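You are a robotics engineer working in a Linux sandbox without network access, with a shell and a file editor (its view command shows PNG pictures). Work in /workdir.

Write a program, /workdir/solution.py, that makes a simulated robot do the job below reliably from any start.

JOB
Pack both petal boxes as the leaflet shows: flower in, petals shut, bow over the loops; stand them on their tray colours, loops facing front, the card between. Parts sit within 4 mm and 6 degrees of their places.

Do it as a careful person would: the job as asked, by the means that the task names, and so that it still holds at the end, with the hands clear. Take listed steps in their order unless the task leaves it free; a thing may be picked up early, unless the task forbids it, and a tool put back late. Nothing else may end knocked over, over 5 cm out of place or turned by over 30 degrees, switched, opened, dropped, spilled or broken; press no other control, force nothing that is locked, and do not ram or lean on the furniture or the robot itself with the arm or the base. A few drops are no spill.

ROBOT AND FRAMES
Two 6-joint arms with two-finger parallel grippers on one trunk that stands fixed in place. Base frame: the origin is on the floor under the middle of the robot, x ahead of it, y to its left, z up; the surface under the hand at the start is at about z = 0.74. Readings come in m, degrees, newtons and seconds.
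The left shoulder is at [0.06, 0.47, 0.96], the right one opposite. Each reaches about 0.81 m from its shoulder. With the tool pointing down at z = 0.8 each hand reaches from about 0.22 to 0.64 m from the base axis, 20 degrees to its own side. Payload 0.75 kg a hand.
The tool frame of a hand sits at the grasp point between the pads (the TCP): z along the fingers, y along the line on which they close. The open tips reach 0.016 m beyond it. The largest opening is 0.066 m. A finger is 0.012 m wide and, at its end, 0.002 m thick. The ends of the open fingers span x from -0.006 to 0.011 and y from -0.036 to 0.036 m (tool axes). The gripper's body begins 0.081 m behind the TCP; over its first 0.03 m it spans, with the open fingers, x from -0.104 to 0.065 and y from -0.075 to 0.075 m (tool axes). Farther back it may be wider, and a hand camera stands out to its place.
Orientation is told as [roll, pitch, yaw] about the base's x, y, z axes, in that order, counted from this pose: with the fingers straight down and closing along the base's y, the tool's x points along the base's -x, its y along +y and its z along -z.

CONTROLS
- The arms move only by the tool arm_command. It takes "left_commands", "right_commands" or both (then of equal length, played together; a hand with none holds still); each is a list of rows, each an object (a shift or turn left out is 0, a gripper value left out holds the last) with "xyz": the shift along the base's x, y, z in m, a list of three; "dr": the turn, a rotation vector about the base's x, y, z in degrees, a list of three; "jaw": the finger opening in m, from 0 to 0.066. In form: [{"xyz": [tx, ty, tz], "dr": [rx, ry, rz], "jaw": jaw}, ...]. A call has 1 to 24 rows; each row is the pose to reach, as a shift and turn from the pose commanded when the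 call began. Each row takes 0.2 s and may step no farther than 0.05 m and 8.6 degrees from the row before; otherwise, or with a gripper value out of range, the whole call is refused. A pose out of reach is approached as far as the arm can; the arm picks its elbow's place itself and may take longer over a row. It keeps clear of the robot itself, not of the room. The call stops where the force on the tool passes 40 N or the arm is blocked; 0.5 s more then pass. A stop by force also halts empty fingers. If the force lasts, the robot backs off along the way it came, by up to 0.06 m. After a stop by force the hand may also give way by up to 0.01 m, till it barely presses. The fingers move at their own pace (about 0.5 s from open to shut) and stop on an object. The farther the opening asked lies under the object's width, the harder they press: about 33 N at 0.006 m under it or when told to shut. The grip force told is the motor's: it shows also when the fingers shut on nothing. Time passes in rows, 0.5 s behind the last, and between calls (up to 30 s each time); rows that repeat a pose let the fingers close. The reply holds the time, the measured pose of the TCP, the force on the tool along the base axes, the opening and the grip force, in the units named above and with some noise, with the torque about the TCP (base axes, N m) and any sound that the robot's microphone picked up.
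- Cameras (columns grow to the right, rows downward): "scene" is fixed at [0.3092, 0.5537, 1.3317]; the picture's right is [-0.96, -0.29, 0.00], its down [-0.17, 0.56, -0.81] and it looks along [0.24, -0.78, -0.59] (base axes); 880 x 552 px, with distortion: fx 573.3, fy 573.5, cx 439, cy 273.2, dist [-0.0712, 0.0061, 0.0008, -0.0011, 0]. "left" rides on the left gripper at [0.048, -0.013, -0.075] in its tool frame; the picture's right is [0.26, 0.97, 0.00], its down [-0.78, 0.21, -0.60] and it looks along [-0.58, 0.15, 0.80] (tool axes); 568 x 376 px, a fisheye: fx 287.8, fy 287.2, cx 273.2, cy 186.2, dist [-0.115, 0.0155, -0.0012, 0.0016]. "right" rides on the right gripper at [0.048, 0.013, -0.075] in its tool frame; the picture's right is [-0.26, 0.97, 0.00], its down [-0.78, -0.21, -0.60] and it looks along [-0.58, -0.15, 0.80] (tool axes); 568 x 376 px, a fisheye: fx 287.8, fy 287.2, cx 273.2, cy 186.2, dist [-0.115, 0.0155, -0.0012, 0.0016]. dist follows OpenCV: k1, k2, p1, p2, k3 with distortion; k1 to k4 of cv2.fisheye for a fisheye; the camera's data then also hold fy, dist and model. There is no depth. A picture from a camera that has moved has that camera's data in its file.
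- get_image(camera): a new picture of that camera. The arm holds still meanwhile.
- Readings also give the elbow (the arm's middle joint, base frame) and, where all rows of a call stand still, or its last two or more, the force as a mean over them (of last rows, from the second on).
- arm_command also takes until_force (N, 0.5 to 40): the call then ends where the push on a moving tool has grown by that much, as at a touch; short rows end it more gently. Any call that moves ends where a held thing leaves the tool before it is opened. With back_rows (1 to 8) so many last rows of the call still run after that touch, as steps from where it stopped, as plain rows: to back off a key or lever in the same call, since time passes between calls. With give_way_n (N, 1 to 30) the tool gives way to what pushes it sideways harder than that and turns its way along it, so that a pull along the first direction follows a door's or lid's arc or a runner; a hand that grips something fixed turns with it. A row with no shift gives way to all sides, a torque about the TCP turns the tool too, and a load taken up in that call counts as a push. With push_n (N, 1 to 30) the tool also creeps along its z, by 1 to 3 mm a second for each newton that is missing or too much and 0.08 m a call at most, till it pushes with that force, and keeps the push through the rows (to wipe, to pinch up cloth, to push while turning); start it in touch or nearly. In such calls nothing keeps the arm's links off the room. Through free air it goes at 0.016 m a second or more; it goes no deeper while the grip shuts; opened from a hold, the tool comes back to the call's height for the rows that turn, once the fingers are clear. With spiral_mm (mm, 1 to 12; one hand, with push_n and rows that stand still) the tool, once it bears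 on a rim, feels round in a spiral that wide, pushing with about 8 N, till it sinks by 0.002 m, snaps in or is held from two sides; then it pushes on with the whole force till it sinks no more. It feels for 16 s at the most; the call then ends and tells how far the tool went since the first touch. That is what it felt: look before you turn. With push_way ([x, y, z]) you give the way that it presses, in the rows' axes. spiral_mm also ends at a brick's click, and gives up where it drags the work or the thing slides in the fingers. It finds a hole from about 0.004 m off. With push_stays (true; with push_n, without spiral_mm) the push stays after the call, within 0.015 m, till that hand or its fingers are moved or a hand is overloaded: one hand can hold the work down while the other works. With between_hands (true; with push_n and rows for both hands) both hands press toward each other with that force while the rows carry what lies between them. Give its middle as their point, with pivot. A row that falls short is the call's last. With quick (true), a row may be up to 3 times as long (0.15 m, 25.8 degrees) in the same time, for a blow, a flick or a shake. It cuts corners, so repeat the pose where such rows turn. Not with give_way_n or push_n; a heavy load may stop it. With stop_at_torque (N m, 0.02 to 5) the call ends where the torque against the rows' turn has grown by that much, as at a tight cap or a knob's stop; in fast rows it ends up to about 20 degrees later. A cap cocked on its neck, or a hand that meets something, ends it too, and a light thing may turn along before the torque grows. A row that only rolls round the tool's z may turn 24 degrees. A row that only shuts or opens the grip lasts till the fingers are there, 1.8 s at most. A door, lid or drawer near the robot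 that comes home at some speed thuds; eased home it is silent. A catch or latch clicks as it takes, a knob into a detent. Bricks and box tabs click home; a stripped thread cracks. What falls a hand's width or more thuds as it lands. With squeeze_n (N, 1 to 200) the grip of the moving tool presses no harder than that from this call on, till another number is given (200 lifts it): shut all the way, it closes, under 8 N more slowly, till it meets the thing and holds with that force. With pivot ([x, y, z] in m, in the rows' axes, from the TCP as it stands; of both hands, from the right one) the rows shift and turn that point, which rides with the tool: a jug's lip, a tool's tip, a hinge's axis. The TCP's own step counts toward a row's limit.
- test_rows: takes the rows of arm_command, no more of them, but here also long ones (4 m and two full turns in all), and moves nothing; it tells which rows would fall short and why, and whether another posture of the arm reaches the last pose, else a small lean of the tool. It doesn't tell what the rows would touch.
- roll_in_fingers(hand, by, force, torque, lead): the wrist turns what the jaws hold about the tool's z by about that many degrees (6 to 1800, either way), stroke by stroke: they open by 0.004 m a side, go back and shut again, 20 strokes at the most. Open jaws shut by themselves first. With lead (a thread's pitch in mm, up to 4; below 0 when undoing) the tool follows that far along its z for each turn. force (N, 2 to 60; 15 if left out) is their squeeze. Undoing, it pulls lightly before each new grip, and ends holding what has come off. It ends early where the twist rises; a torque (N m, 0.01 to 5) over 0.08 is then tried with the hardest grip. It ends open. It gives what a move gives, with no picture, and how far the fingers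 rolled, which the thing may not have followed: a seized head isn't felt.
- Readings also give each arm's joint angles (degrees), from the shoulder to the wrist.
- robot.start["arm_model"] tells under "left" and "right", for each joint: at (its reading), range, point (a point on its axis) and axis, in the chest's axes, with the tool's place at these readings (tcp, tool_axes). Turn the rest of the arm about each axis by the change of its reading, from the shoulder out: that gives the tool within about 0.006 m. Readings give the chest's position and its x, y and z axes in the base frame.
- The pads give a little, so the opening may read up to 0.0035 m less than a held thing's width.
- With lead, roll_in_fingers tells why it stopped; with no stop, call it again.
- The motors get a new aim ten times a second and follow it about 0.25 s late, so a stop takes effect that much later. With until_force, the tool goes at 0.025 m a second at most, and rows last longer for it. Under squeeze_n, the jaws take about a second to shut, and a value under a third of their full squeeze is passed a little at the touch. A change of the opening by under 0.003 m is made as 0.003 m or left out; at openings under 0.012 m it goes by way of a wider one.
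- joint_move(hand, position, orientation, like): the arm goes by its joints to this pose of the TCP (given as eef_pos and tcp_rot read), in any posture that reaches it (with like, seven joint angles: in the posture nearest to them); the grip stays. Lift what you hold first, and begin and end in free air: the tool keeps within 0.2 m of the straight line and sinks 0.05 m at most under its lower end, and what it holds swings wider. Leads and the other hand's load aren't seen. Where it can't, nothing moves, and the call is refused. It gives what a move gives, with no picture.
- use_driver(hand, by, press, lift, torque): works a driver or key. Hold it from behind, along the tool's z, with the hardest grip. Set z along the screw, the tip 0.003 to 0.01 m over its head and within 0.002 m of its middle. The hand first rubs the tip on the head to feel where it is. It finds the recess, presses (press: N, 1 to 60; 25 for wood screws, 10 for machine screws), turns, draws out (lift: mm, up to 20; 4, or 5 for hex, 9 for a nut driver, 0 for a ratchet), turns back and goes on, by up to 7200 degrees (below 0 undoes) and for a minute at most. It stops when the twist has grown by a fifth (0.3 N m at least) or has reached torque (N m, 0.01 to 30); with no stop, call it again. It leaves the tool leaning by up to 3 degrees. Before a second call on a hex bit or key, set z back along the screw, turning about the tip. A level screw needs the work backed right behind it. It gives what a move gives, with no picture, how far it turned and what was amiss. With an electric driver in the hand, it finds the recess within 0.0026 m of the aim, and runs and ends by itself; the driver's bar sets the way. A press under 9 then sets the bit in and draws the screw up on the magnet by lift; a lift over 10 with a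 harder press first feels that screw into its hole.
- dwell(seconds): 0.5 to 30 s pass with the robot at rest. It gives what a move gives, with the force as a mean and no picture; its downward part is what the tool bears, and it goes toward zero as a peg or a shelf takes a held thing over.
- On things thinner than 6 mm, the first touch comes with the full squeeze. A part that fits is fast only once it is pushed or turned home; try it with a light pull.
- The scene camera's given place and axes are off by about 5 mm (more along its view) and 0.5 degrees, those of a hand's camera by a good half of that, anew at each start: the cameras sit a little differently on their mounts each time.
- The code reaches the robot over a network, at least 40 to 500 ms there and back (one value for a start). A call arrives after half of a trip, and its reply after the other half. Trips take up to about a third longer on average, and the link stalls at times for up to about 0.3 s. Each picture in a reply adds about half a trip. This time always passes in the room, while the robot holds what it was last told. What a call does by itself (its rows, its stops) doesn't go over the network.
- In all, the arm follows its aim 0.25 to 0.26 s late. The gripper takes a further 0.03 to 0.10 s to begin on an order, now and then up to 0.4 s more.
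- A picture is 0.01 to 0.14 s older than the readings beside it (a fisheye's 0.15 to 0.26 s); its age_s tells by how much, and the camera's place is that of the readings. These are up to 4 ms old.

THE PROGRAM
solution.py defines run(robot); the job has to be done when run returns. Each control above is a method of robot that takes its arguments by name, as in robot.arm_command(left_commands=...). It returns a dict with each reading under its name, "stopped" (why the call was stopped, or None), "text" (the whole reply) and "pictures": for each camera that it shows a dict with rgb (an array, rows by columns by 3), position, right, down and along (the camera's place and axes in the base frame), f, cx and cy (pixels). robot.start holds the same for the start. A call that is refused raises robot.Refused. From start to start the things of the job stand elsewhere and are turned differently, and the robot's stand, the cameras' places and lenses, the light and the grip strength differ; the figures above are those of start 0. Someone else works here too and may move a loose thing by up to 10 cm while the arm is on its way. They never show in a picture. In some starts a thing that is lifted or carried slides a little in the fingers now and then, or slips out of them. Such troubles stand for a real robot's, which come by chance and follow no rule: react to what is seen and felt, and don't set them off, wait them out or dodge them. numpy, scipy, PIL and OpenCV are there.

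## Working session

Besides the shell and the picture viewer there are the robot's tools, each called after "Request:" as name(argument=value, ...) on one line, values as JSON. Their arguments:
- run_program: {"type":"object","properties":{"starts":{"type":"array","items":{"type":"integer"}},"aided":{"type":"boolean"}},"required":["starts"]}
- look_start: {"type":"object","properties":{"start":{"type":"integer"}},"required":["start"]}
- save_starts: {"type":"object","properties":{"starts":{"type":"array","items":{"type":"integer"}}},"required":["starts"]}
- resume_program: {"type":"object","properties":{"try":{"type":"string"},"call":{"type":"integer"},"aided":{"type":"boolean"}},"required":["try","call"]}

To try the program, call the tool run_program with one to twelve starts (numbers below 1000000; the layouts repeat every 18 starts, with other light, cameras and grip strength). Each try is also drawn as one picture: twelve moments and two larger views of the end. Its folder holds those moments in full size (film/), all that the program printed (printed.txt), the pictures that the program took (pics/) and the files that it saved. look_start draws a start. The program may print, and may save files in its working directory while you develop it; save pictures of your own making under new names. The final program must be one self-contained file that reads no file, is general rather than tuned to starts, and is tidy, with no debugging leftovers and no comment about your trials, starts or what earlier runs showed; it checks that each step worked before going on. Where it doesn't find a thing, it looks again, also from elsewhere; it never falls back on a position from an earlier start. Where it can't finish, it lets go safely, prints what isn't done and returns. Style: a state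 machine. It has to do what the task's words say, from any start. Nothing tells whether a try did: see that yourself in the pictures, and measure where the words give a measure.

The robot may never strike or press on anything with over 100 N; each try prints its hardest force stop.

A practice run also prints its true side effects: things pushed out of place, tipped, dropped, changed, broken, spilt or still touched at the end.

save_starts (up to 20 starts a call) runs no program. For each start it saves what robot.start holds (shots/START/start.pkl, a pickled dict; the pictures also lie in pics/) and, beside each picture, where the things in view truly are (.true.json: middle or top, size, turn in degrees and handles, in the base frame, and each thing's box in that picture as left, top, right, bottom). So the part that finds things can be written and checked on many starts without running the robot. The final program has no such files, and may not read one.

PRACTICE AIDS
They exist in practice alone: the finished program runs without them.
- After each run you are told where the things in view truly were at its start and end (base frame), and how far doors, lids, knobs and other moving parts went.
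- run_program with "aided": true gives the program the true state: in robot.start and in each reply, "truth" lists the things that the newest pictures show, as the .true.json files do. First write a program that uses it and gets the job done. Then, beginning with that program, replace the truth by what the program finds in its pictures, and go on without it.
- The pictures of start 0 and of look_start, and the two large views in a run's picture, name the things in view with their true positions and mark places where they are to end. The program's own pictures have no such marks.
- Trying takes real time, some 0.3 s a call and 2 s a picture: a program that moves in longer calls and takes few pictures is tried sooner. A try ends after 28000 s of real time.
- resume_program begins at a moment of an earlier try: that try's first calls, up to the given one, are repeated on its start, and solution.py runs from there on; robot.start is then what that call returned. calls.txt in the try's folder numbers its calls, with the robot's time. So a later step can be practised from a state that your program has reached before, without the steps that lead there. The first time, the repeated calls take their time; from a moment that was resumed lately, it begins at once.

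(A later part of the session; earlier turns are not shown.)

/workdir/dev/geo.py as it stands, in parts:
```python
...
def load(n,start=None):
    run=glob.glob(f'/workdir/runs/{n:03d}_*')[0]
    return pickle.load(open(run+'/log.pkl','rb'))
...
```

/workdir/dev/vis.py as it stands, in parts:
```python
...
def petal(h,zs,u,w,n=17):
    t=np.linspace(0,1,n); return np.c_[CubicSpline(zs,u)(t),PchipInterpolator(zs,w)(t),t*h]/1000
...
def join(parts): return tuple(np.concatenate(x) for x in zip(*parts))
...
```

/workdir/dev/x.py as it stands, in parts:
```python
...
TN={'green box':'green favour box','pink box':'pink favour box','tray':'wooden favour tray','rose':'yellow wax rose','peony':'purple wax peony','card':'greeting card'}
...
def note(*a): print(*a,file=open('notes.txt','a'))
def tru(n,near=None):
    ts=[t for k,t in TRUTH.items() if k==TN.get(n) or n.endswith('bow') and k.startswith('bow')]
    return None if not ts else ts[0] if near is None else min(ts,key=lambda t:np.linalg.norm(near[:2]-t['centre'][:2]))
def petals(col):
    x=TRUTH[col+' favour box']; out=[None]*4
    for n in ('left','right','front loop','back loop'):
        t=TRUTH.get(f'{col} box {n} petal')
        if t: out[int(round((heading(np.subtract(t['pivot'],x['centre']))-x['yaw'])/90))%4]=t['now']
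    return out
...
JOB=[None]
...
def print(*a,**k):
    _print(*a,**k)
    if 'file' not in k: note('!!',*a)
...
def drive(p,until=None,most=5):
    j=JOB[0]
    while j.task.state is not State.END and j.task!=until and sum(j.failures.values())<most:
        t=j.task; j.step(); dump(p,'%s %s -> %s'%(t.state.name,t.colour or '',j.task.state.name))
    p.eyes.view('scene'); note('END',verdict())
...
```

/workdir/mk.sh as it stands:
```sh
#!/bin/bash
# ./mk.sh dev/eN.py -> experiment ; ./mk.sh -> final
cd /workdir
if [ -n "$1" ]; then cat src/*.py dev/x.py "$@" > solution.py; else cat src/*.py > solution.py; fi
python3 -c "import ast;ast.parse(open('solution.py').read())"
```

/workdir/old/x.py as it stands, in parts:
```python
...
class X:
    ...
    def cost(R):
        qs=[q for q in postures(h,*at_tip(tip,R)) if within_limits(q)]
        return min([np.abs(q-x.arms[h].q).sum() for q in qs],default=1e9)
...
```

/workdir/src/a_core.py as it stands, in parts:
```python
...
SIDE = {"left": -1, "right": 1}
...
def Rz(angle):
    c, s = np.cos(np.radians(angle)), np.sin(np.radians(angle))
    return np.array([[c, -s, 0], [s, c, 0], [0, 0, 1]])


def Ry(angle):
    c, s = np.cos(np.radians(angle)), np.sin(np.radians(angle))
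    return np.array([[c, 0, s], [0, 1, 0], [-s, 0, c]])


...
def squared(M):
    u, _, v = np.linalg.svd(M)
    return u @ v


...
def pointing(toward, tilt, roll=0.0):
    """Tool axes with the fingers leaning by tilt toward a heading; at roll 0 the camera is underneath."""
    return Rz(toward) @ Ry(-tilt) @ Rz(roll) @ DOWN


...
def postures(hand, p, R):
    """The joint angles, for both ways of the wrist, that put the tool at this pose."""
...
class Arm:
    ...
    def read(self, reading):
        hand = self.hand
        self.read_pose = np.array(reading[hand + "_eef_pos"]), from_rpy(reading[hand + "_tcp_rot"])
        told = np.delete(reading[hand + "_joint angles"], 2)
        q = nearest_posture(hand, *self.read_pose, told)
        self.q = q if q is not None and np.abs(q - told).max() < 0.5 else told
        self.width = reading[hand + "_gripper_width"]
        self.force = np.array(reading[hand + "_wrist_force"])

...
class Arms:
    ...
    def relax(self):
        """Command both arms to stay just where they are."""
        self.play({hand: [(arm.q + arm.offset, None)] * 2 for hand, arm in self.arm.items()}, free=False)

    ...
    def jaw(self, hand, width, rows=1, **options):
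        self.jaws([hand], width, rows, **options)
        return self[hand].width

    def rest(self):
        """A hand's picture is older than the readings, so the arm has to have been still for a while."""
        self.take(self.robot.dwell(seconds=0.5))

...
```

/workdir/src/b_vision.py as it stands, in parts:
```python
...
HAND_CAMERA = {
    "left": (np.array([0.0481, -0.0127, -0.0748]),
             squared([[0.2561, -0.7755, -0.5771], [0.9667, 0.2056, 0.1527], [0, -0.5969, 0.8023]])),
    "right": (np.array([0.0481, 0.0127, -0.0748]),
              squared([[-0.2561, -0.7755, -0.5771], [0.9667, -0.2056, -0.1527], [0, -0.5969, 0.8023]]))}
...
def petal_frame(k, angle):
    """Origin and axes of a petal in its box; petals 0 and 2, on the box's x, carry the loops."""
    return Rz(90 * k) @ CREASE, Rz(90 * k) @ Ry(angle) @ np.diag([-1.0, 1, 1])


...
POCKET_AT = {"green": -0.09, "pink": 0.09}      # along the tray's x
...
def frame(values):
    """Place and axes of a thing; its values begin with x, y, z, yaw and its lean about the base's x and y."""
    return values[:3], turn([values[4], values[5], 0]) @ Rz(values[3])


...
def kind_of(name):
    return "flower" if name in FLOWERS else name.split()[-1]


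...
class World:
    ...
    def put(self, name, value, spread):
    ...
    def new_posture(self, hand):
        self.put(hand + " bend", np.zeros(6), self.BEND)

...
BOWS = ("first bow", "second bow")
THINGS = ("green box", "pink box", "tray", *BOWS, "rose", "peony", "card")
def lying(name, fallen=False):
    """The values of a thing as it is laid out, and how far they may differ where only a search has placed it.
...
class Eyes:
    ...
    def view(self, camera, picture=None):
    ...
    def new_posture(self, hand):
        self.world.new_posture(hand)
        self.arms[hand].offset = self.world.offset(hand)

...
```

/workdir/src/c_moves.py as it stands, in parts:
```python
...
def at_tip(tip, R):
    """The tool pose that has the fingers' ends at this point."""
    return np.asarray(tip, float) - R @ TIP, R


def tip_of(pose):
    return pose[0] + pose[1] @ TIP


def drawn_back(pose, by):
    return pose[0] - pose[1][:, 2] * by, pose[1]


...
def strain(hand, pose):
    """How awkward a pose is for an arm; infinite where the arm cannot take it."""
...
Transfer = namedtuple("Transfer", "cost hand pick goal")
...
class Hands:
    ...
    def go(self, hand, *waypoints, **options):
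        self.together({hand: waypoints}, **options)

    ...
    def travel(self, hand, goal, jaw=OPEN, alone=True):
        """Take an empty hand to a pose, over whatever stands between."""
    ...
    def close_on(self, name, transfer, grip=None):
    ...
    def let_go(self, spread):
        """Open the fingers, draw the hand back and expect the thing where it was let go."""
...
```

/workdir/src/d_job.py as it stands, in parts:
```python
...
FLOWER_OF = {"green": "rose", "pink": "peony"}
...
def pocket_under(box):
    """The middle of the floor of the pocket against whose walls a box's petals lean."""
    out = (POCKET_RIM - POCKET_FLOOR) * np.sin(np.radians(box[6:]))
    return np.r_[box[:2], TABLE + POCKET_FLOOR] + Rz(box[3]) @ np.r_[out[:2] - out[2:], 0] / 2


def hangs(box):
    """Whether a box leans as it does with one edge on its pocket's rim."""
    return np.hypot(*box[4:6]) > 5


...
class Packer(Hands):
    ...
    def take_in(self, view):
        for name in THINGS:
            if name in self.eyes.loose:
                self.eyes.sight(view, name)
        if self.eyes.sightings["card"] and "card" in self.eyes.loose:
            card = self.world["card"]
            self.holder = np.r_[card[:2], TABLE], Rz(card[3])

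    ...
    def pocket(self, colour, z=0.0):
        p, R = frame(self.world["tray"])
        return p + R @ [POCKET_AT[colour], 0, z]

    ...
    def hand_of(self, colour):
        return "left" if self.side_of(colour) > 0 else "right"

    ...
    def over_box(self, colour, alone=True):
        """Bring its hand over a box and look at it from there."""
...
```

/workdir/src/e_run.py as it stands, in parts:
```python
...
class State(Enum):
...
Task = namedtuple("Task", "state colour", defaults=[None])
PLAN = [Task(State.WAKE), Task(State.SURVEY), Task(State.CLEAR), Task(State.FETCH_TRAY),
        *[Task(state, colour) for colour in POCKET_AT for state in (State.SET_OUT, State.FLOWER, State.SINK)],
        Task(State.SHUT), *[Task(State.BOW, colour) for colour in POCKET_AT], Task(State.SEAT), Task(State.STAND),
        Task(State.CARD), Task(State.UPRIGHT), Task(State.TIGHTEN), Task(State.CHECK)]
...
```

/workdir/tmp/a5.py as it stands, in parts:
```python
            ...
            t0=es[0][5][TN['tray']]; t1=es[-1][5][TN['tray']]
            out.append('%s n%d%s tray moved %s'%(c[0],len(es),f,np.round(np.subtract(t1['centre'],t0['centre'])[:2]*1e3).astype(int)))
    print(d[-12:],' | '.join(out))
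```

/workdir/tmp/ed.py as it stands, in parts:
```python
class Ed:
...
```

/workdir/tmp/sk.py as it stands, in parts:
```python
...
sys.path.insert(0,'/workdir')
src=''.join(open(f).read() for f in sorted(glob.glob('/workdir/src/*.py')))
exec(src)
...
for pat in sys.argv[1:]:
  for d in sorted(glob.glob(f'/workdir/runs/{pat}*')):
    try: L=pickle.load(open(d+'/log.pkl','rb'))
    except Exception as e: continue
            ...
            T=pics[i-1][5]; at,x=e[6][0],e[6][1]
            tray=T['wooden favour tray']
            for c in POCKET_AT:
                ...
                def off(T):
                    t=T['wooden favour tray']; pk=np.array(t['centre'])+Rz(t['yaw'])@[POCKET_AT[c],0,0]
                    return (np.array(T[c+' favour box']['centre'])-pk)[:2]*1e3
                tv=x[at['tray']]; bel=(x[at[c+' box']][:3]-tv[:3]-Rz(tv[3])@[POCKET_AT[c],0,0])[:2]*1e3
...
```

```bash
cd /workdir && cat > tmp/sk2.py <<'EOF'
import sys,glob,pickle,numpy as np
src=''.join(open(f).read() for f in sorted(glob.glob('/workdir/src/*.py')))
exec(src)
np.set_printoptions(precision=1,suppress=True,linewidth=200)
rows=[]
for pat in sys.argv[1:]:
  for d in sorted(glob.glob(f'/workdir/runs/{pat}*')):
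    try: L=pickle.load(open(d+'/log.pkl','rb'))
    except Exception as e: continue
    pics=[e for e in L if e[0]=='pic']
    for i,e in enumerate(pics[:-2]):
        H=e[6][5]
        if H and H[1].endswith('box') and 'look' in e[2] and e[4][H[0]+'_gripper_width']<0.01:
            c=H[1].split()[0]; n=pics[i+1]; T=n[5]
            if n[6][5]: continue
            t=T['wooden favour tray']; pk=np.array(t['centre'])+Rz(t['yaw'])@[POCKET_AT[c],0,0]
            off=(np.array(T[c+' favour box']['centre'])-pk)[:2]*1e3
            hand=np.array(n[4][H[0]+'_eef_pos']); side=np.sign(hand[0]-pk[0])
            def bel(E):
                at,x=E[6][0],E[6][1]; tv=x[at['tray']]
                return (x[at[c+' box']][:3]-tv[:3]-Rz(tv[3])@[POCKET_AT[c],0,0])[:2]*1e3
            t0=e[5]['wooden favour tray']
            rows.append((side,H[0]=='left',*off,*bel(pics[i+2]),*bel(n),*(np.subtract(t['centre'],t0['centre'])[:2]*1e3)))
A=np.array(rows)
for s in (-1,1):
  for h in (0,1):
    B=A[(A[:,0]==s)&(A[:,1]==h)]
    if len(B): print('side',s,'left',h,len(B),'true',B[:,2:4].mean(0),B[:,2:4].std(0),'bel',B[:,4:6].mean(0),B[:,4:6].std(0),'err',(B[:,4:6]-B[:,2:4]).mean(0),(B[:,4:6]-B[:,2:4]).std(0),'expected',B[:,6:8].mean(0),B[:,6:8].std(0),'tray moved',B[:,8:].std(0))
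print(np.sort(np.hypot(A[:,4],A[:,5]))[::-1][:40]); print(len(A))
print(A[np.hypot(A[:,2],A[:,3])>3.4])
EOF
python3 tmp/sk2.py 05 06 070
```

```text
side -1 left 1 1 true [-0.7 -0.9] [0. 0.] bel [ 1.1 -0.1] [0. 0.] err [1.8 0.8] [0. 0.] expected [ 1.6 -0.5] [0. 0.] tray moved [0. 0.]
side 1 left 0 63 true [1.4 0. ] [1.5 1. ] bel [0.5 0. ] [1.4 0.8] err [-0.9  0. ] [0.6 0.8] expected [ 0.2 -0. ] [1.  0.8] tray moved [0. 0.]
side 1 left 1 61 true [1.  0.1] [1.5 1. ] bel [0.5 0.7] [1.3 1. ] err [-0.5  0.5] [0.9 0.7] expected [0.1 0.1] [0.8 0.7] tray moved [0. 0.]
[4.5 4.2 3.9 3.7 3.4 2.9 2.7 2.7 2.7 2.7 2.5 2.5 2.5 2.4 2.4 2.3 2.3 2.3 2.2 2.2 2.2 2.2 2.2 2.2 2.2 2.2 2.2 2.1 2.1 2.1 2.  2.  2.  2.  2.  1.9 1.9 1.9 1.9 1.9]
125
[[ 1.   0.   4.  -2.   3.9 -1.5  2.  -0.4  0.   0. ]
 [ 1.   1.   4.  -1.   2.6  0.5 -0.   0.3  0.   0. ]
 [ 1.   1.   3.6  0.   1.7  0.9 -0.   0.2  0.   0. ]
 [ 1.   0.  -3.  -2.  -4.4 -0.6 -2.8 -1.2  0.   0. ]
 [ 1.   0.   5.   0.   3.7  0.4  2.5  0.3  0.   0. ]
 [ 1.   1.  -4.1 -0.9 -0.4  1.8  1.1 -2.   0.   0. ]
 [ 1.   0.   3.6 -0.   1.2  1.   1.5  1.   0.   0. ]
 [ 1.   0.   3.6  1.   1.4  0.4  1.   0.1  0.   0. ]
 [ 1.   1.   3.4 -1.   1.1 -0.  -0.5 -0.6  0.   0. ]]
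```

```bash
cd /workdir && cat runs/069_start1006/pics/007_left.json; echo; cat > tmp/fix1.py <<'EOF'
exec(open('/workdir/tmp/ed.py').read())
e=Ed('c_moves.py')
e('''def grips(name, values):
    """The poses in which a thing can be taken, each with a cost."""
    kind, (p, R) = kind_of(name), frame(values)
    if kind == "box":
        for k in (1, 3):
            origin, axes = petal_frame(k, values[6 + k])
            tip = p + R @ (origin + axes @ [0.0095, 0, 0.044])
            for roll in (90, -90):
                for lean in (0, 12, -12):
                    yield (lean / 10) ** 2, at_tip(tip, R @ pointing(90 * k + 180, 15, roll) @ Ry(lean))
''','''def petal_grips(box, k):
    """Grips on the end of a side petal."""
    (p, R), (origin, axes) = frame(box), petal_frame(k, box[6 + k])
    tip = p + R @ (origin + axes @ [0.0095, 0, 0.044])
    for roll in (90, -90):
        for lean in (0, 12, -12):
            yield (lean / 10) ** 2, at_tip(tip, pointing(box[3] + 90 * k + 180, 15, roll) @ Ry(lean))


def grips(name, values):
    """The poses in which a thing can be taken, each with a cost."""
    kind, (p, R) = kind_of(name), frame(values)
    if kind == "box":
        for k in (1, 3):
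            yield from petal_grips(values, k)
''')
e=Ed('d_job.py')
e('''    def sink(self, colour):
''','''    def push_off_rim(self, colour, k):
        """Take the side petal beside which a box's floor lies on the rim, and push the box over its pocket."""
        name, hand = colour + " box", self.hand_of(colour)
        _, pick = min(petal_grips(self.world[name], k), key=lambda grip: grip[0] + strain(hand, grip[1]))
        way = (self.pocket(colour) - self.world[name][:3]) * [1, 1, 0]
        self.travel(hand, drawn_back(pick, 0.07))
        self.close_on(name, Transfer(0, hand, pick, None))
        self.go(hand, *[(pick[0] + way, pick[1])] * 2, step=0.002, free=False)
        self.let_go([0.002, 0.002, 0.002, 2, 3, 3, 9])
        self.over_box(colour)

    def sink(self, colour):
''')
e('''            box = self.world[name]
            flat = box[6:].mean() > 60
''','''            box = self.world[name]
            aside = (box[:3] - self.pocket(colour)) @ Rz(box[3])[:, 1]
            if hangs(box) and abs(aside) > 0.003:
                self.push_off_rim(colour, 1 if aside > 0 else 3)
                box = self.world[name]
            flat = box[6:].mean() > 60
''')
e('''            downhill = start + 0.025 * frame(box)[1][:, 2]
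            middle = self.pocket(colour) if flat else downhill if hangs(box) else pocket_under(box)
''','''            middle = self.pocket(colour) if flat or hangs(box) else pocket_under(box)
''')
EOF
python3 tmp/fix1.py
cat > dev/rb.py <<'EOF'
import json,glob,os
from PIL import Image
def rebuild(p,run,upto,done,packed):
    class A: pass
    for f in sorted(glob.glob(f'/workdir/runs/{run}/pics/*.png')):
        n,cam=os.path.basename(f)[:-4].split('_')
        if int(n)>upto: break
        pic=json.load(open(f[:-4]+'.json')); pic['rgb']=np.array(Image.open(f).convert('RGB'))
        if cam!='scene':
            Rc=squared(np.transpose([pic[k] for k in ('right','down','along')])); R=Rc@HAND_CAMERA[cam][1].T
            a=p.arms[cam]; keep=a.q,a.width
            a.q=postures(cam,np.array(pic['position'])-R@HAND_CAMERA[cam][0],R)[0]; a.width=0.0659; p.eyes.new_posture(cam)
        v=p.eyes.view(cam,pic)
        if int(n)>0 or cam=='scene': p.take_in(v)
        if cam!='scene': a.q,a.width=keep
    for cam in ('scene','left','right'): p.robot.get_image(camera=cam)
    for name in THINGS:
        t=tru(name,p.world[name]) if 'bow' not in name else TRUTH.get('bow%d'%BOWS.index(name))
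        if t is None or name=='card': continue
        v,s=lying(name); v[:2]=t['centre'][:2]; v[3]=t['yaw']; s[:2]=0.0012; s[3]=min(s[3],1)
        if 'box' in name and t['centre'][2]>0.742:
            v[2]=t['centre'][2]; v[6:]=[a or 40 for a in petals(name.split()[0])]; s[2]=0.001; s[4:6]=3; s[6:]=6; p.eyes.loose.discard(name)
        if name in packed: p.eyes.loose.discard(name); p.packed.add(name)
        p.world.put(name,v,s); p.eyes.sightings[name]=3
    p.eyes.loose.discard('tray'); p.tray_fetched=True; p.surveys=1
    for h in SIDE: p.eyes.new_posture(h)
    p.arms.relax()
    j=JOB[0]; j.done=set(PLAN[:done]); j.task=PLAN[done]
    note('rebuilt',{n:np.round(p.world[n],3) for n in THINGS},p.world['left'],p.world['right'])
EOF
cat > dev/t2.py <<'EOF'
def main(p):
    rebuild(p,'069_start1006',36,6,['rose']); drive(p,Task(State.SET_OUT,'pink'),2)
EOF
./mk.sh dev/rb.py dev/t2.py
```

```text
{"position": [0.2116, 0.1178, 1.0919], "right": [0.0061, 1.0, 0.0006], "down": [0.8022, -0.0052, 0.597], "along": [0.597, -0.0032, -0.8022], "f": 287.8, "cx": 273.2, "cy": 186.2, "fy": 287.2, "dist": [-0.115, 0.0155, -0.0012, 0.0016], "model": "fisheye", "age_s": 0.21}
```

Request:
resume_program(try="069_start1006", call=165, aided=true)

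```text
start 1006: the program ran to its end; ended at 292 s after 21 calls; force stops 0; side effects: none; picture: runs/073_start1006/film.png
truly, at the start (base frame, m): wooden favour tray middle [0.584, 0.024, 0.749], turned -82.0 degrees; green favour box middle [0.381, 0.165, 0.74], turned 133.0 degrees; yellow wax rose middle [0.514, 0.226, 0.755], turned 72.0 degrees; ribbon bow middle [0.434, -0.061, 0.746], turned 64.0 degrees; pink favour box middle [0.374, -0.146, 0.74], turned 173.0 degrees; purple wax peony middle [0.516, -0.251, 0.75], turned 112.0 degrees; ribbon bow middle [0.291, -0.192, 0.746], turned -21.0 degrees; greeting card middle [0.661, -0.297, 0.773], turned -116.0 degrees; green box left petal middle [0.344, 0.131, 0.752], turned to 72.2 degrees (shut 0.0, open 70.0); green box back loop petal middle [0.343, 0.207, 0.757], turned to 72.1 degrees (shut 0.0, open 70.0); green box front loop petal middle [0.419, 0.123, 0.757], turned to 72.1 degrees (shut 0.0, open 70.0); pink box back loop petal middle [0.318, -0.139, 0.757], turned to 72.1 degrees (shut 0.0, open 70.0); green box right petal middle [0.418, 0.199, 0.752], turned to 72.2 degrees (shut 0.0, open 70.0); pink box right petal middle [0.38, -0.096, 0.752], turned to 72.2 degrees (shut 0.0, open 70.0); pink box left petal middle [0.367, -0.196, 0.752], turned to 72.2 degrees (shut 0.0, open 70.0); pink box front loop petal middle [0.43, -0.153, 0.757], turned to 72.1 degrees (shut 0.0, open 70.0)
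truly, at the end (base frame, m): wooden favour tray middle [0.332, 0.0, 0.749], turned -89.0 degrees; green favour box middle [0.337, 0.09, 0.753], turned 91.0 degrees; yellow wax rose middle [0.335, 0.09, 0.768], turned 72.0 degrees; ribbon bow middle [0.449, -0.177, 0.746], turned 64.0 degrees; pink favour box middle [0.323, -0.326, 0.74], turned -180.0 degrees; purple wax peony middle [0.516, -0.251, 0.75], turned 112.0 degrees; ribbon bow middle [0.249, -0.229, 0.746], turned -21.0 degrees; greeting card middle [0.661, -0.297, 0.773], turned -116.0 degrees; green box right petal middle [0.383, 0.09, 0.775], turned to 68.7 degrees (shut 0.0, open 70.0); green box front loop petal middle [0.331, 0.064, 0.786], turned to 7.8 degrees (shut 0.0, open 70.0); green box back loop petal middle [0.33, 0.122, 0.786], turned to 19.8 degrees (shut 0.0, open 70.0); green box left petal middle [0.294, 0.089, 0.767], turned to 36.8 degrees (shut 0.0, open 70.0); pink box left petal middle [0.323, -0.375, 0.754], turned to 66.6 degrees (shut 0.0, open 70.0); pink box back loop petal middle [0.267, -0.326, 0.757], turned to 71.8 degrees (shut 0.0, open 70.0); pink box front loop petal middle [0.38, -0.326, 0.757], turned to 71.9 degrees (shut 0.0, open 70.0); pink box right petal middle [0.323, -0.275, 0.751], turned to 73.2 degrees (shut 0.0, open 70.0)
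truly, parts that move: green box left petal turns from 0 (shut) to 70 (open) degrees: 72.2 at the start, 36.5 to 73 on the way, 36.8 at the end; green box back loop petal turns from 0 (shut) to 70 (open) degrees: 72.1 at the start, 19.7 to 72.1 on the way, 19.8 at the end; green box front loop petal turns from 0 (shut) to 70 (open) degrees: 72.1 at the start, 7.8 to 72.1 on the way, 7.8 at the end; pink box back loop petal turns from 0 (shut) to 70 (open) degrees: 72.1 at the start, 71.8 to 72.1 on the way, 71.8 at the end; green box right petal turns from 0 (shut) to 70 (open) degrees: 72.2 at the start, 68.7 to 72.2 on the way, 68.7 at the end; pink box right petal turns from 0 (shut) to 70 (open) degrees: 72.2 at the start, 72.2 to 73.2 on the way, 73.2 at the end; pink box left petal turns from 0 (shut) to 70 (open) degrees: 72.2 at the start, 66.6 to 72.2 on the way, 66.6 at the end; pink box front loop petal turns from 0 (shut) to 70 (open) degrees: 72.1 at the start, 71.9 to 72.1 on the way, 71.9 at the end
SINK: a move was stopped: left hand out of reach, approached as far as the arm can
RECOVER: the left arm cannot follow a path
```

```bash
cd /workdir && cut -c1-260 runs/073_start1006/notes.txt; tail -22 runs/073_start1006/calls.txt; python3 - <<'E'
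import pickle,numpy as np
L=pickle.load(open('/workdir/runs/073_start1006/log.pkl','rb'))
for e in L:
    if e[0]=='move': print(e[4],e[2],e[1]['left_eef_pos'],e[1]['left_tcp_rot'],e[1]['left_joint angles'],e[1]['stopped'])
E
```

```text
rebuilt {'green box': array([ 0.34,  0.09,  0.75, 91.  ,  0.  ,  0.  , 19.8 , 36.8 ,  7.8 , 68.7 ]), 'pink box': array([   0.32,   -0.33,    0.74, -180.  ,    0.  ,    0.  ,   72.  ,   72.  ,   72.  ,   72.  ]), 'tray': array([  0.33,   0.  ,   0.74, -89.  ,  
  c7 l green box: fit 70 sight 100 sur 5 [336.7  90.2 752.9  91.8   0.7  -6.6  18.9  38.4   8.8  66.9] true [337  90 753] yaw 91.0 tilt 11.0 [19.8, 36.8, 7.8, 68.7]
  c7 l green box: fit 30 sight 99 sur 3 [336.7  89.9 745.9  92.    0.4  -0.5  14.   21.3   1.4  17.5] true [337  90 753] yaw 91.0 tilt 11.0 [19.8, 36.8, 7.8, 68.7]
  c7 l green box: fit 35 sight 100 sur 6 [336.5  89.8 748.7  91.8   0.4  -0.3  22.9  27.9   2.6  24.6] true [337  90 753] yaw 91.0 tilt 11.0 [19.8, 36.8, 7.8, 68.7]
  c7 l green box: fit 22 sight 99 sur 2 [336.7  89.9 752.   92.2   0.3  -0.5  32.1  42.2  36.   42.8] true [337  90 753] yaw 91.0 tilt 11.0 [19.8, 36.8, 7.8, 68.7]
  c7 l green box: fit 37 sight 93 sur 3 [337.4  90.  754.6  93.3   0.1  -0.2  54.8  45.   55.   57.2] true [337  90 753] yaw 91.0 tilt 11.0 [19.8, 36.8, 7.8, 68.7]
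  c7 l green box: fit 30 sight 98 sur 2 [336.5  90.3 756.3  91.7  -0.2  -0.5  69.6  69.4  70.   60.5] true [337  90 753] yaw 91.0 tilt 11.0 [19.8, 36.8, 7.8, 68.7]
  c7 l green box: fit 15 sight 90 sur 2 [336.5  89.3 752.   91.6  -7.7   0.   17.1  22.5  58.   20.3] true [337  90 753] yaw 91.0 tilt 11.0 [19.8, 36.8, 7.8, 68.7]
  c7 l green box: fit 97 sight 100 sur 9 [336.5  90.3 752.1  91.3   0.3 -10.5  19.6  36.3   7.8  69. ] true [337  90 753] yaw 91.0 tilt 11.0 [19.8, 36.8, 7.8, 68.7]
  c7 l green box: fit 22 sight 99 sur 5 [337.   90.1 751.5  91.2   8.2   0.2  58.   18.    1.3  18.7] true [337  90 753] yaw 91.0 tilt 11.0 [19.8, 36.8, 7.8, 68.7]
  c7 l green box: fit 37 sight 100 sur 4 [338.2  90.1 751.6  92.5  -0.    7.9  19.   58.6   6.2  27.1] true [337  90 753] yaw 91.0 tilt 11.0 [19.8, 36.8, 7.8, 68.7]
  call 16 stopped None {'left hand out of reach, approached as far as the arm can': 'row 2 (row 2: the arm is stretched; short by 0.005 m and 0.0 degrees)'}
!! SINK: a move was stopped: left hand out of reach, approached as far as the arm can
== call 16 t 288 real 54 SINK green -> RECOVER
!! RECOVER: the left arm cannot follow a path
== call 20 t 292 real 58 RECOVER  -> RECOVER
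END tray [0.332, 0.0] -89 | g [0, 7] z13 yaw -90 tilt 11 [19.8, 36.8, 7.8, 68.7] fl [0, -2] z15 t11 bow [269, 107] z-7 y-27 t0 | p [236, -15] z0 yaw -1 tilt 0 [71.8, 66.6, 71.9, 73.2] fl [-72, 194] z10 t0 bow [-98, -72] z6 y-21 t0 | card [303, 324] z33 y-27 t0
165 260.7 s get_image
166 265.4 s get_image
167 265.5 s get_image
168 265.6 s get_image
169 266.6 s arm_command
170 267.4 s arm_command
171 268.5 s dwell
172 268.6 s get_image
173 274.5 s arm_command
174 276.8 s arm_command
175 278.4 s arm_command
176 280.1 s arm_command
177 281.7 s arm_command
178 284.7 s arm_command
179 285.7 s arm_command
180 286.9 s arm_command
181 288.0 s arm_command
182 288.9 s arm_command
183 289.8 s arm_command
184 290.8 s arm_command
185 291.6 s arm_command
186 291.6 s get_image
4 arm_command [0.3345, 0.093, 0.8787] [0.8, 5.2, 93.6] [52.4, 25.2, 0.0, 90.2, 4.2, 60.8, 144.0] None
5 arm_command [0.34, 0.0866, 0.8904] [0.2, 3.1, 93.1] [53.0, 26.6, 0.0, 85.3, 2.1, 65.6, 145.2] None
6 dwell [0.3402, 0.0865, 0.8904] [0.2, 3.1, 93.0] [53.0, 26.6, 0.0, 85.2, 2.1, 65.7, 145.2] None
8 arm_command [0.4076, 0.0786, 0.9114] [-12.0, 9.3, -48.0] [44.1, 46.0, 0.0, 48.1, 11.4, 96.0, -2.7] None
9 arm_command [0.4219, 0.0837, 0.8867] [-17.7, 0.7, -87.5] [42.4, 52.0, 0.0, 42.0, 12.1, 99.1, -44.5] None
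10 arm_command [0.4113, 0.0811, 0.8494] [-17.4, 0.2, -87.3] [43.3, 51.1, 0.0, 50.8, 12.2, 90.5, -45.3] None
11 arm_command [0.4052, 0.0822, 0.8259] [-17.4, 0.3, -86.9] [43.6, 51.3, 0.0, 55.1, 12.4, 86.1, -45.5] None
12 arm_command [0.4042, 0.0807, 0.8243] [-17.3, 0.1, -86.9] [43.8, 51.3, 0.0, 55.4, 12.4, 85.6, -45.5] None
13 arm_command [0.3993, 0.0819, 0.823] [-17.6, 0.5, -87.0] [44.1, 50.7, 0.0, 56.9, 12.4, 85.1, -45.4] None
14 arm_command [0.3991, 0.0821, 0.8229] [-17.4, 0.3, -86.9] [44.1, 50.4, 0.0, 57.5, 12.4, 84.6, -45.4] None
15 arm_command [0.413, 0.0755, 0.8803] [-17.7, 1.2, -87.7] [43.7, 52.4, 0.0, 42.4, 11.9, 98.3, -43.5] None
16 arm_command [0.4245, 0.0738, 0.9214] [-18.3, 1.7, -88.4] [43.1, 60.8, 0.0, 18.4, 12.7, 114.7, -41.2] None
17 arm_command [0.4246, 0.0737, 0.9213] [-18.3, 1.7, -88.4] [43.1, 60.8, 0.0, 18.4, 12.7, 114.7, -41.2] None
18 arm_command [0.4246, 0.0737, 0.9213] [-18.3, 1.7, -88.4] [43.1, 60.8, 0.0, 18.3, 12.7, 114.7, -41.2] None
19 arm_command [0.4246, 0.0737, 0.9213] [-18.3, 1.7, -88.4] [43.1, 60.8, 0.0, 18.3, 12.7, 114.7, -41.2] None
20 arm_command [0.4247, 0.0737, 0.9213] [-18.3, 1.7, -88.4] [43.1, 60.8, 0.0, 18.3, 12.7, 114.7, -41.2] None
```

```bash
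cd /workdir && cat > dev/t2.py <<'EOF'
def shot(p,tag,hand='left',c='green'):
    p.arms.rest(); p.robot.get_image(camera=hand); b=TRUTH[c+' favour box']
    note(tag,'tip',tip_of(p.arms[hand].pose)*1e3,'read',tip_of(p.arms[hand].read_pose)*1e3,'w',p.arms[hand].width,p.arms[hand].force,b['centre'],b['tilt'],petals(c),TRUTH['wooden favour tray']['centre'],TRUTH[TN[FLOWER_OF[c]]]['centre'])
def main(p):
    rebuild(p,'069_start1006',36,6,['rose']); colour='green'; k=3; self=p
    note(p.world['left'],p.world['left bend'],p.world['left mount'])
    p.over_box(colour)
    note(p.world['left'],p.world['left bend'],p.world['left mount'])
    name, hand = colour + " box", self.hand_of(colour)
    _, pick = min(petal_grips(self.world[name], k), key=lambda grip: grip[0] + strain(hand, grip[1])+ strain(hand, drawn_back(grip[1],0.07)))
    way = (self.pocket(colour) - self.world[name][:3]) * [1, 1, 0]
    note('pick',tip_of(pick)*1e3,'way',way*1e3)
    self.travel(hand, drawn_back(pick, 0.07)); shot(p,'before')
    self.close_on(name, Transfer(0, hand, pick, None)); shot(p,'closed')
    self.go(hand, *[(pick[0] + way, pick[1])] * 2, step=0.002, free=False); shot(p,'pushed')
    self.arms.jaw(hand,0.02); shot(p,'open')
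EOF
./mk.sh dev/rb.py dev/t2.py; python3 - <<'E'
import pickle,glob,numpy as np
for d in sorted(glob.glob('/workdir/runs/06[78]*')):
    L=pickle.load(open(d+'/log.pkl','rb'))
    M=[e for e in L if e[0]=='move']
    print(d[-3:],[min((e[1][h+'_joint angles'][3],e[4]) for e in M) for h in ('left','right')],end='; ')
E
```

```text
162 [(41.9, 109), (45.9, 170)]; 163 [(42.1, 90), (50.5, 161)]; 164 [(44.1, 122), (48.7, 197)]; 166 [(40.5, 136), (46.7, 178)]; 167 [(62.8, 10), (62.5, 23)]; 169 [(45.6, 105), (48.0, 160)]; 170 [(31.4, 61), (47.6, 199)]; 172 [(39.8, 89), (47.0, 142)]; 173 [(42.2, 210), (47.0, 120)]; 174 [(45.7, 108), (49.2, 155)]; 175 [(42.5, 105), (48.4, 156)]; 178 [(49.6, 118), (40.2, 234)]; 183 [(44.9, 136), (48.2, 185)]; 184 [(44.3, 137), (45.9, 68)]; 185 [(46.6, 90), (46.4, 139)]; 186 [(43.2, 121), (44.9, 189)]; 188 [(33.3, 60), (49.7, 220)]; 189 [(46.8, 105), (44.3, 229)]; 190 [(40.9, 91), (26.8, 333)]; 191 [(42.8, 192), (46.0, 206)]; 193 [(46.2, 101), (47.4, 154)]; 194 [(41.4, 105), (47.7, 175)]; 195 [(41.6, 137), (49.1, 108)]; 197 [(42.4, 108), (48.2, 159)]; 
```

Request:
resume_program(try="069_start1006", call=165, aided=true)

```text
start 1006: the program ran to its end; ended at 290 s after 22 calls; force stops 0; side effects: none; picture: runs/074_start1006/film.png
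truly, at the start (base frame, m): wooden favour tray middle [0.584, 0.024, 0.749], turned -82.0 degrees; green favour box middle [0.381, 0.165, 0.74], turned 133.0 degrees; yellow wax rose middle [0.514, 0.226, 0.755], turned 72.0 degrees; ribbon bow middle [0.434, -0.061, 0.746], turned 64.0 degrees; pink favour box middle [0.374, -0.146, 0.74], turned 173.0 degrees; purple wax peony middle [0.516, -0.251, 0.75], turned 112.0 degrees; ribbon bow middle [0.291, -0.192, 0.746], turned -21.0 degrees; greeting card middle [0.661, -0.297, 0.773], turned -116.0 degrees; green box left petal middle [0.344, 0.131, 0.752], turned to 72.2 degrees (shut 0.0, open 70.0); green box back loop petal middle [0.343, 0.207, 0.757], turned to 72.1 degrees (shut 0.0, open 70.0); green box front loop petal middle [0.419, 0.123, 0.757], turned to 72.1 degrees (shut 0.0, open 70.0); pink box back loop petal middle [0.318, -0.139, 0.757], turned to 72.1 degrees (shut 0.0, open 70.0); green box right petal middle [0.418, 0.199, 0.752], turned to 72.2 degrees (shut 0.0, open 70.0); pink box right petal middle [0.38, -0.096, 0.752], turned to 72.2 degrees (shut 0.0, open 70.0); pink box left petal middle [0.367, -0.196, 0.752], turned to 72.2 degrees (shut 0.0, open 70.0); pink box front loop petal middle [0.43, -0.153, 0.757], turned to 72.1 degrees (shut 0.0, open 70.0)
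truly, at the end (base frame, m): wooden favour tray middle [0.332, 0.0, 0.749], turned -89.0 degrees; green favour box middle [0.336, 0.09, 0.753], turned 91.0 degrees; yellow wax rose middle [0.334, 0.09, 0.768], turned 72.0 degrees; ribbon bow middle [0.449, -0.177, 0.746], turned 64.0 degrees; pink favour box middle [0.323, -0.326, 0.74], turned -180.0 degrees; purple wax peony middle [0.516, -0.251, 0.75], turned 112.0 degrees; ribbon bow middle [0.249, -0.229, 0.746], turned -21.0 degrees; greeting card middle [0.661, -0.297, 0.773], turned -116.0 degrees; green box right petal middle [0.383, 0.09, 0.775], turned to 69.5 degrees (shut 0.0, open 70.0); green box front loop petal middle [0.33, 0.064, 0.786], turned to 7.7 degrees (shut 0.0, open 70.0); green box back loop petal middle [0.329, 0.122, 0.786], turned to 18.9 degrees (shut 0.0, open 70.0); green box left petal middle [0.294, 0.089, 0.768], turned to 33.2 degrees (shut 0.0, open 70.0); pink box left petal middle [0.323, -0.375, 0.754], turned to 66.6 degrees (shut 0.0, open 70.0); pink box back loop petal middle [0.267, -0.326, 0.757], turned to 71.8 degrees (shut 0.0, open 70.0); pink box front loop petal middle [0.38, -0.326, 0.757], turned to 71.9 degrees (shut 0.0, open 70.0); pink box right petal middle [0.323, -0.275, 0.751], turned to 73.2 degrees (shut 0.0, open 70.0)
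truly, parts that move: green box left petal turns from 0 (shut) to 70 (open) degrees: 72.2 at the start, 33.2 to 72.2 on the way, 33.2 at the end; green box back loop petal turns from 0 (shut) to 70 (open) degrees: 72.1 at the start, 18.9 to 72.1 on the way, 18.9 at the end; green box front loop petal turns from 0 (shut) to 70 (open) degrees: 72.1 at the start, 7.7 to 72.1 on the way, 7.7 at the end; pink box back loop petal turns from 0 (shut) to 70 (open) degrees: 72.1 at the start, 71.8 to 72.1 on the way, 71.8 at the end; green box right petal turns from 0 (shut) to 70 (open) degrees: 72.2 at the start, 68.7 to 72.2 on the way, 69.5 at the end; pink box right petal turns from 0 (shut) to 70 (open) degrees: 72.2 at the start, 72.2 to 73.2 on the way, 73.2 at the end; pink box left petal turns from 0 (shut) to 70 (open) degrees: 72.2 at the start, 66.6 to 72.2 on the way, 66.6 at the end; pink box front loop petal turns from 0 (shut) to 70 (open) degrees: 72.1 at the start, 71.9 to 72.1 on the way, 71.9 at the end
```

```bash
cd /workdir && grep -v "green box: fit" runs/074_start1006/notes.txt | cut -c1-260; ls runs/074_start1006/pics; python3 - <<'E'
import cv2,numpy as np,glob
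fs=sorted(glob.glob('/workdir/runs/074_start1006/pics/*left.png'))[-4:]
ims=[cv2.imread(f) for f in fs]
cv2.imwrite('/workdir/tmp/s.png',np.vstack([np.hstack(ims[:2]),np.hstack(ims[2:])]))
E
```

```text
rebuilt {'green box': array([ 0.34,  0.09,  0.75, 91.  ,  0.  ,  0.  , 19.8 , 36.8 ,  7.8 , 68.7 ]), 'pink box': array([   0.32,   -0.33,    0.74, -180.  ,    0.  ,    0.  ,   72.  ,   72.  ,   72.  ,   72.  ]), 'tray': array([  0.33,   0.  ,   0.74, -89.  ,  
[ 0.68  0.07 -0.26 -2.14  0.45 -0.8 ] [0. 0. 0. 0. 0. 0.] [-0.    0.    0.    0.    0.03 -0.18]
[ 0.65  0.16 -0.35 -2.08  0.47 -0.83] [-0.01  0.04 -0.01  0.1  -0.03 -0.01] [-0.    0.    0.   -0.02  0.04 -0.18]
pick [396.52  91.88 788.99] way [-6.09 -0.38 -0.  ]
before tip [417.02 103.77 871.93] read [417.33 101.56 873.85] w 0.066 [ 0.8 -1.1  2.5] [0.337, 0.09, 0.753] 11 [19.8, 36.8, 7.8, 68.7] [0.332, 0.0, 0.749] [0.335, 0.09, 0.768]
closed tip [398.23  88.76 802.67] read [398.97  86.65 804.57] w 0.0003 [ 1.2 -0.6  1.6] [0.337, 0.09, 0.753] 11 [19.5, 35.3, 7.8, 69.4] [0.332, 0.0, 0.749] [0.335, 0.089, 0.768]
pushed tip [394.46  88.08 806.97] read [395.15  85.98 808.84] w 0.0003 [ 8.8 -7.7 -2.4] [0.336, 0.09, 0.753] 11 [18.9, 33.2, 7.7, 69.5] [0.332, 0.0, 0.749] [0.334, 0.09, 0.768]
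open tip [394.4   88.11 806.75] read [395.11  86.03 808.62] w 0.0203 [ 8.4 -6.2 -2.9] [0.336, 0.09, 0.753] 11 [18.9, 33.2, 7.7, 69.5] [0.332, 0.0, 0.749] [0.334, 0.09, 0.768]
200_left.json
200_left.png
201_scene.json
201_scene.png
202_left.json
202_left.png
203_right.json
203_right.png
207_left.json
207_left.png
211_left.json
211_left.png
217_left.json
217_left.png
220_left.json
220_left.png
223_left.json
223_left.png
```

View /workdir/tmp/s.png

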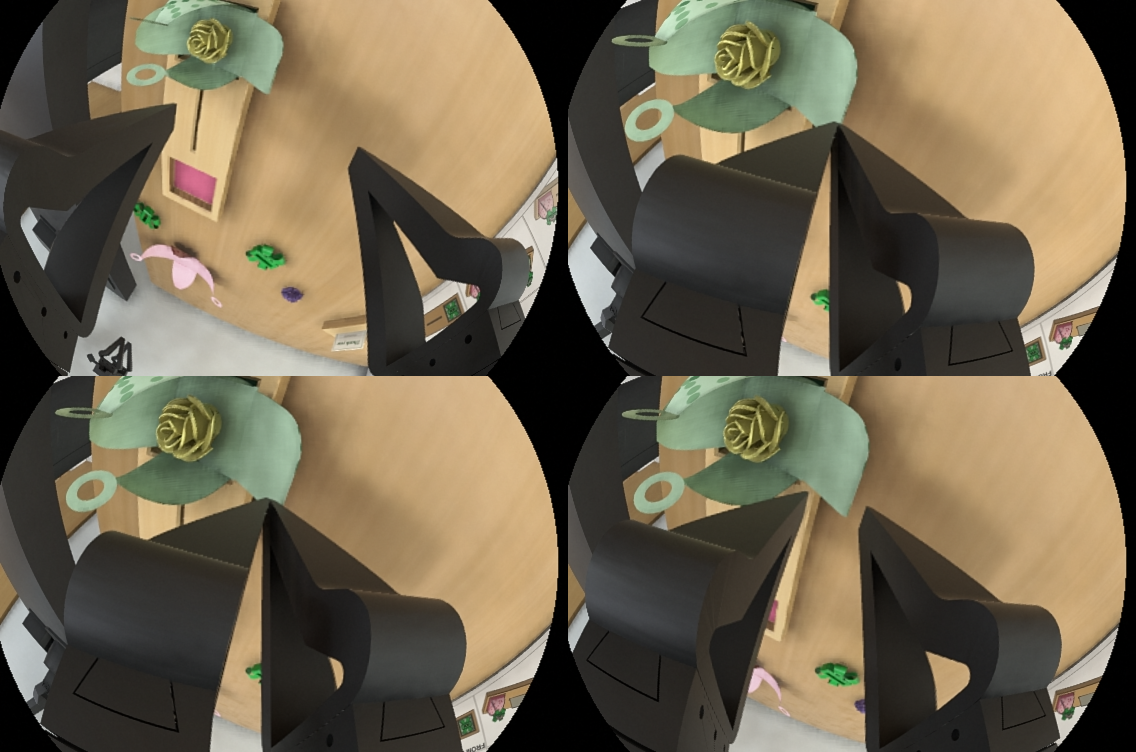

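```bash
cd /workdir && grep "^== " runs/070_start1006/notes.txt runs/070_start1004/notes.txt | cut -c1-120 | grep -E "SINK"; python3 - <<'E'
import pickle,glob,numpy as np
np.set_printoptions(precision=2,suppress=True,linewidth=200)
for r in ('070_start1006','070_start1004'):
    M=pickle.load(open(f'/workdir/runs/{r}/miss.pkl','rb'))
    print(r,[(m[0],m[1][0],int(m[4][2]*1e3)) for m in M if m[2]][:110])
E
cat >> dev/rb.py <<'EOF'
def learnt_from(p,fn):
    A=pickle.load(open(fn,'rb'))[7]
    for h in A: p.arms[h].learnt=A[h][1]
    note('learnt',A)
EOF
```

```text
runs/070_start1006/notes.txt:== call 226 t 373 real 425 FLOWER green -> SINK
runs/070_start1006/notes.txt:== call 237 t 391 real 447 SINK green -> SET_OUT
runs/070_start1006/notes.txt:== call 276 t 447 real 527 FLOWER pink -> SINK
runs/070_start1006/notes.txt:== call 303 t 489 real 582 SINK pink -> SHUT
runs/070_start1004/notes.txt:== call 129 t 218 real 257 FLOWER green -> SINK
runs/070_start1004/notes.txt:== call 140 t 235 real 279 SINK green -> SET_OUT
runs/070_start1004/notes.txt:== call 181 t 292 real 362 FLOWER pink -> SINK
runs/070_start1004/notes.txt:== call 192 t 310 real 386 SINK pink -> SHUT
070_start1006 [(4, 'l', 0), (7, 'l', 0), (10, 'l', 0), (13, 'l', 0), (16, 'l', 0), (17, 'r', 0), (20, 'r', 0), (23, 'r', 0), (26, 'r', 0), (29, 'r', 0), (30, 'l', 0), (33, 'l', -3), (34, 'l', -1), (36, 'l', 1), (37, 'l', 1), (38, 'l', 0), (40, 'l', 0), (41, 'l', 0), (44, 'l', 0), (45, 'r', 0), (48, 'r', 0), (49, 'r', 0), (51, 'r', 0), (52, 'r', 1), (53, 'r', 1), (55, 'r', 0), (56, 'r', 0), (59, 'r', 0), (62, 'r', -2), (63, 'r', -1), (65, 'r', 1), (66, 'r', 1), (67, 'r', -1), (69, 'r', 1), (70, 'r', 0), (73, 'r', 0), (76, 'r', 1), (77, 'r', 0), (79, 'r', 0), (80, 'r', 0), (81, 'r', 0), (83, 'r', 0), (84, 'r', 0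), (88, 'r', 0), (89, 'l', -1), (92, 'l', -2), (93, 'l', 0), (97, 'l', 1), (98, 'l', 0), (106, 'l', 1), (108, 'l', -2), (111, 'l', 0), (114, 'l', 0), (117, 'l', 0), (120, 'l', 1), (121, 'r', 0), (124, 'r', -1), (125, 'r', 0), (127, 'r', -1), (128, 'r', 1), (129, 'r', 0), (131, 'r', 0), (132, 'r', 0), (136, 'r', 0), (137, 'l', 0), (140, 'l', 0), (141, 'l', 0), (146, 'l', 0), (147, 'l', 0), (155, 'l', 0), (157, 'l', -1), (160, 'l', -1), (163, 'l', 0), (166, 'l', 0), (169, 'l', 0), (170, 'r', 0), (174, 'r', -1), (177, 'r', -1), (178, 'r', 1), (182, 'r', 0), (183, 'r', 0), (186, 'r', 0), (187, 'l', -1), (190, 'l', -3), (191, 'l', 0), (193, 'l', 0), (194, 'l', 1), (197, 'l', 0), (198, 'l', -1), (199, 'l', 1), (200, 'l', 0), (201, 'l', 2), (203, 'l', 0), (204, 'l', 1), (207, 'l', 1), (210, 'l', 0), (211, 'l', 0), (213, 'l', 0), (214, 'l', 0), (217, 'l', 0), (218, 'l', 0), (219, 'l', 1), (220, 'l', 0), (221, 'l', -1), (223, 'l', 0), (224, 'l', 0), (227, 'l', 0), (231, 'l', 0), (232, 'l', 0), (235, 'l', 1)]
070_start1004 [(4, 'l', 0), (7, 'l', 1), (10, 'l', 0), (13, 'l', -1), (16, 'l', 0), (17, 'r', 2), (20, 'r', 0), (23, 'r', -1), (26, 'r', 0), (29, 'r', 0), (30, 'l', 0), (33, 'l', 2), (34, 'l', -1), (36, 'l', -1), (37, 'l', 0), (38, 'l', 1), (40, 'l', 0), (41, 'l', 1), (44, 'l', 2), (46, 'r', 0), (49, 'r', 0), (50, 'r', 0), (52, 'r', -1), (54, 'r', 0), (55, 'r', 1), (57, 'r', 0), (58, 'r', 0), (61, 'r', -2), (64, 'r', -4), (65, 'r', 0), (67, 'r', 0), (68, 'r', 3), (69, 'r', 1), (71, 'r', -1), (72, 'r', 0), (76, 'r', -1), (79, 'r', 1), (80, 'r', 0), (84, 'r', 1), (85, 'r', 0), (88, 'r', 0), (89, 'l', 2), (92, 'l', -1), (93, 'l', 0), (95, 'l', -1), (96, 'l', -2), (99, 'l', -2), (100, 'l', -1), (101, 'l', 1), (102, 'l', 0), (103, 'l', 0), (105, 'l', -1), (106, 'l', -2), (109, 'l',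 -2), (112, 'l', 0), (113, 'l', 0), (115, 'l', 0), (116, 'l', 1), (119, 'l', 1), (120, 'l', 0), (121, 'l', 0), (122, 'l', -1), (123, 'l', 0), (124, 'l', -1), (126, 'l', 0), (127, 'l', -1), (130, 'l', 0), (134, 'l', 0), (135, 'l', -1), (138, 'l', 3), (141, 'l', -2), (142, 'r', 0), (145, 'r', 0), (146, 'r', -1), (148, 'r', -1), (149, 'r', 0), (152, 'r', 0), (153, 'r', 0), (154, 'r', 0), (156, 'r', 1), (157, 'r', 2), (160, 'r', 1), (163, 'r', -1), (164, 'r', -2), (166, 'r', 1), (167, 'r', -2), (170, 'r', -1), (171, 'r', 1), (172, 'r', 2), (173, 'r', 1), (174, 'r', -1), (175, 'r', 0), (176, 'r', 0), (178, 'r', 0), (179, 'r', 0), (182, 'r', 0), (186, 'r', 0), (187, 'r', 0), (190, 'r', 1), (193, 'r', 0), (196, 'l', 0), (200, 'l', 1), (200, 'r', 0), (201, 'l', 0), (201, 'r', 0), (202, 'r', 0), (203, 'l', 0), (203, 'r', 0), (204, 'r', 1), (205, 'r', 0)]
```

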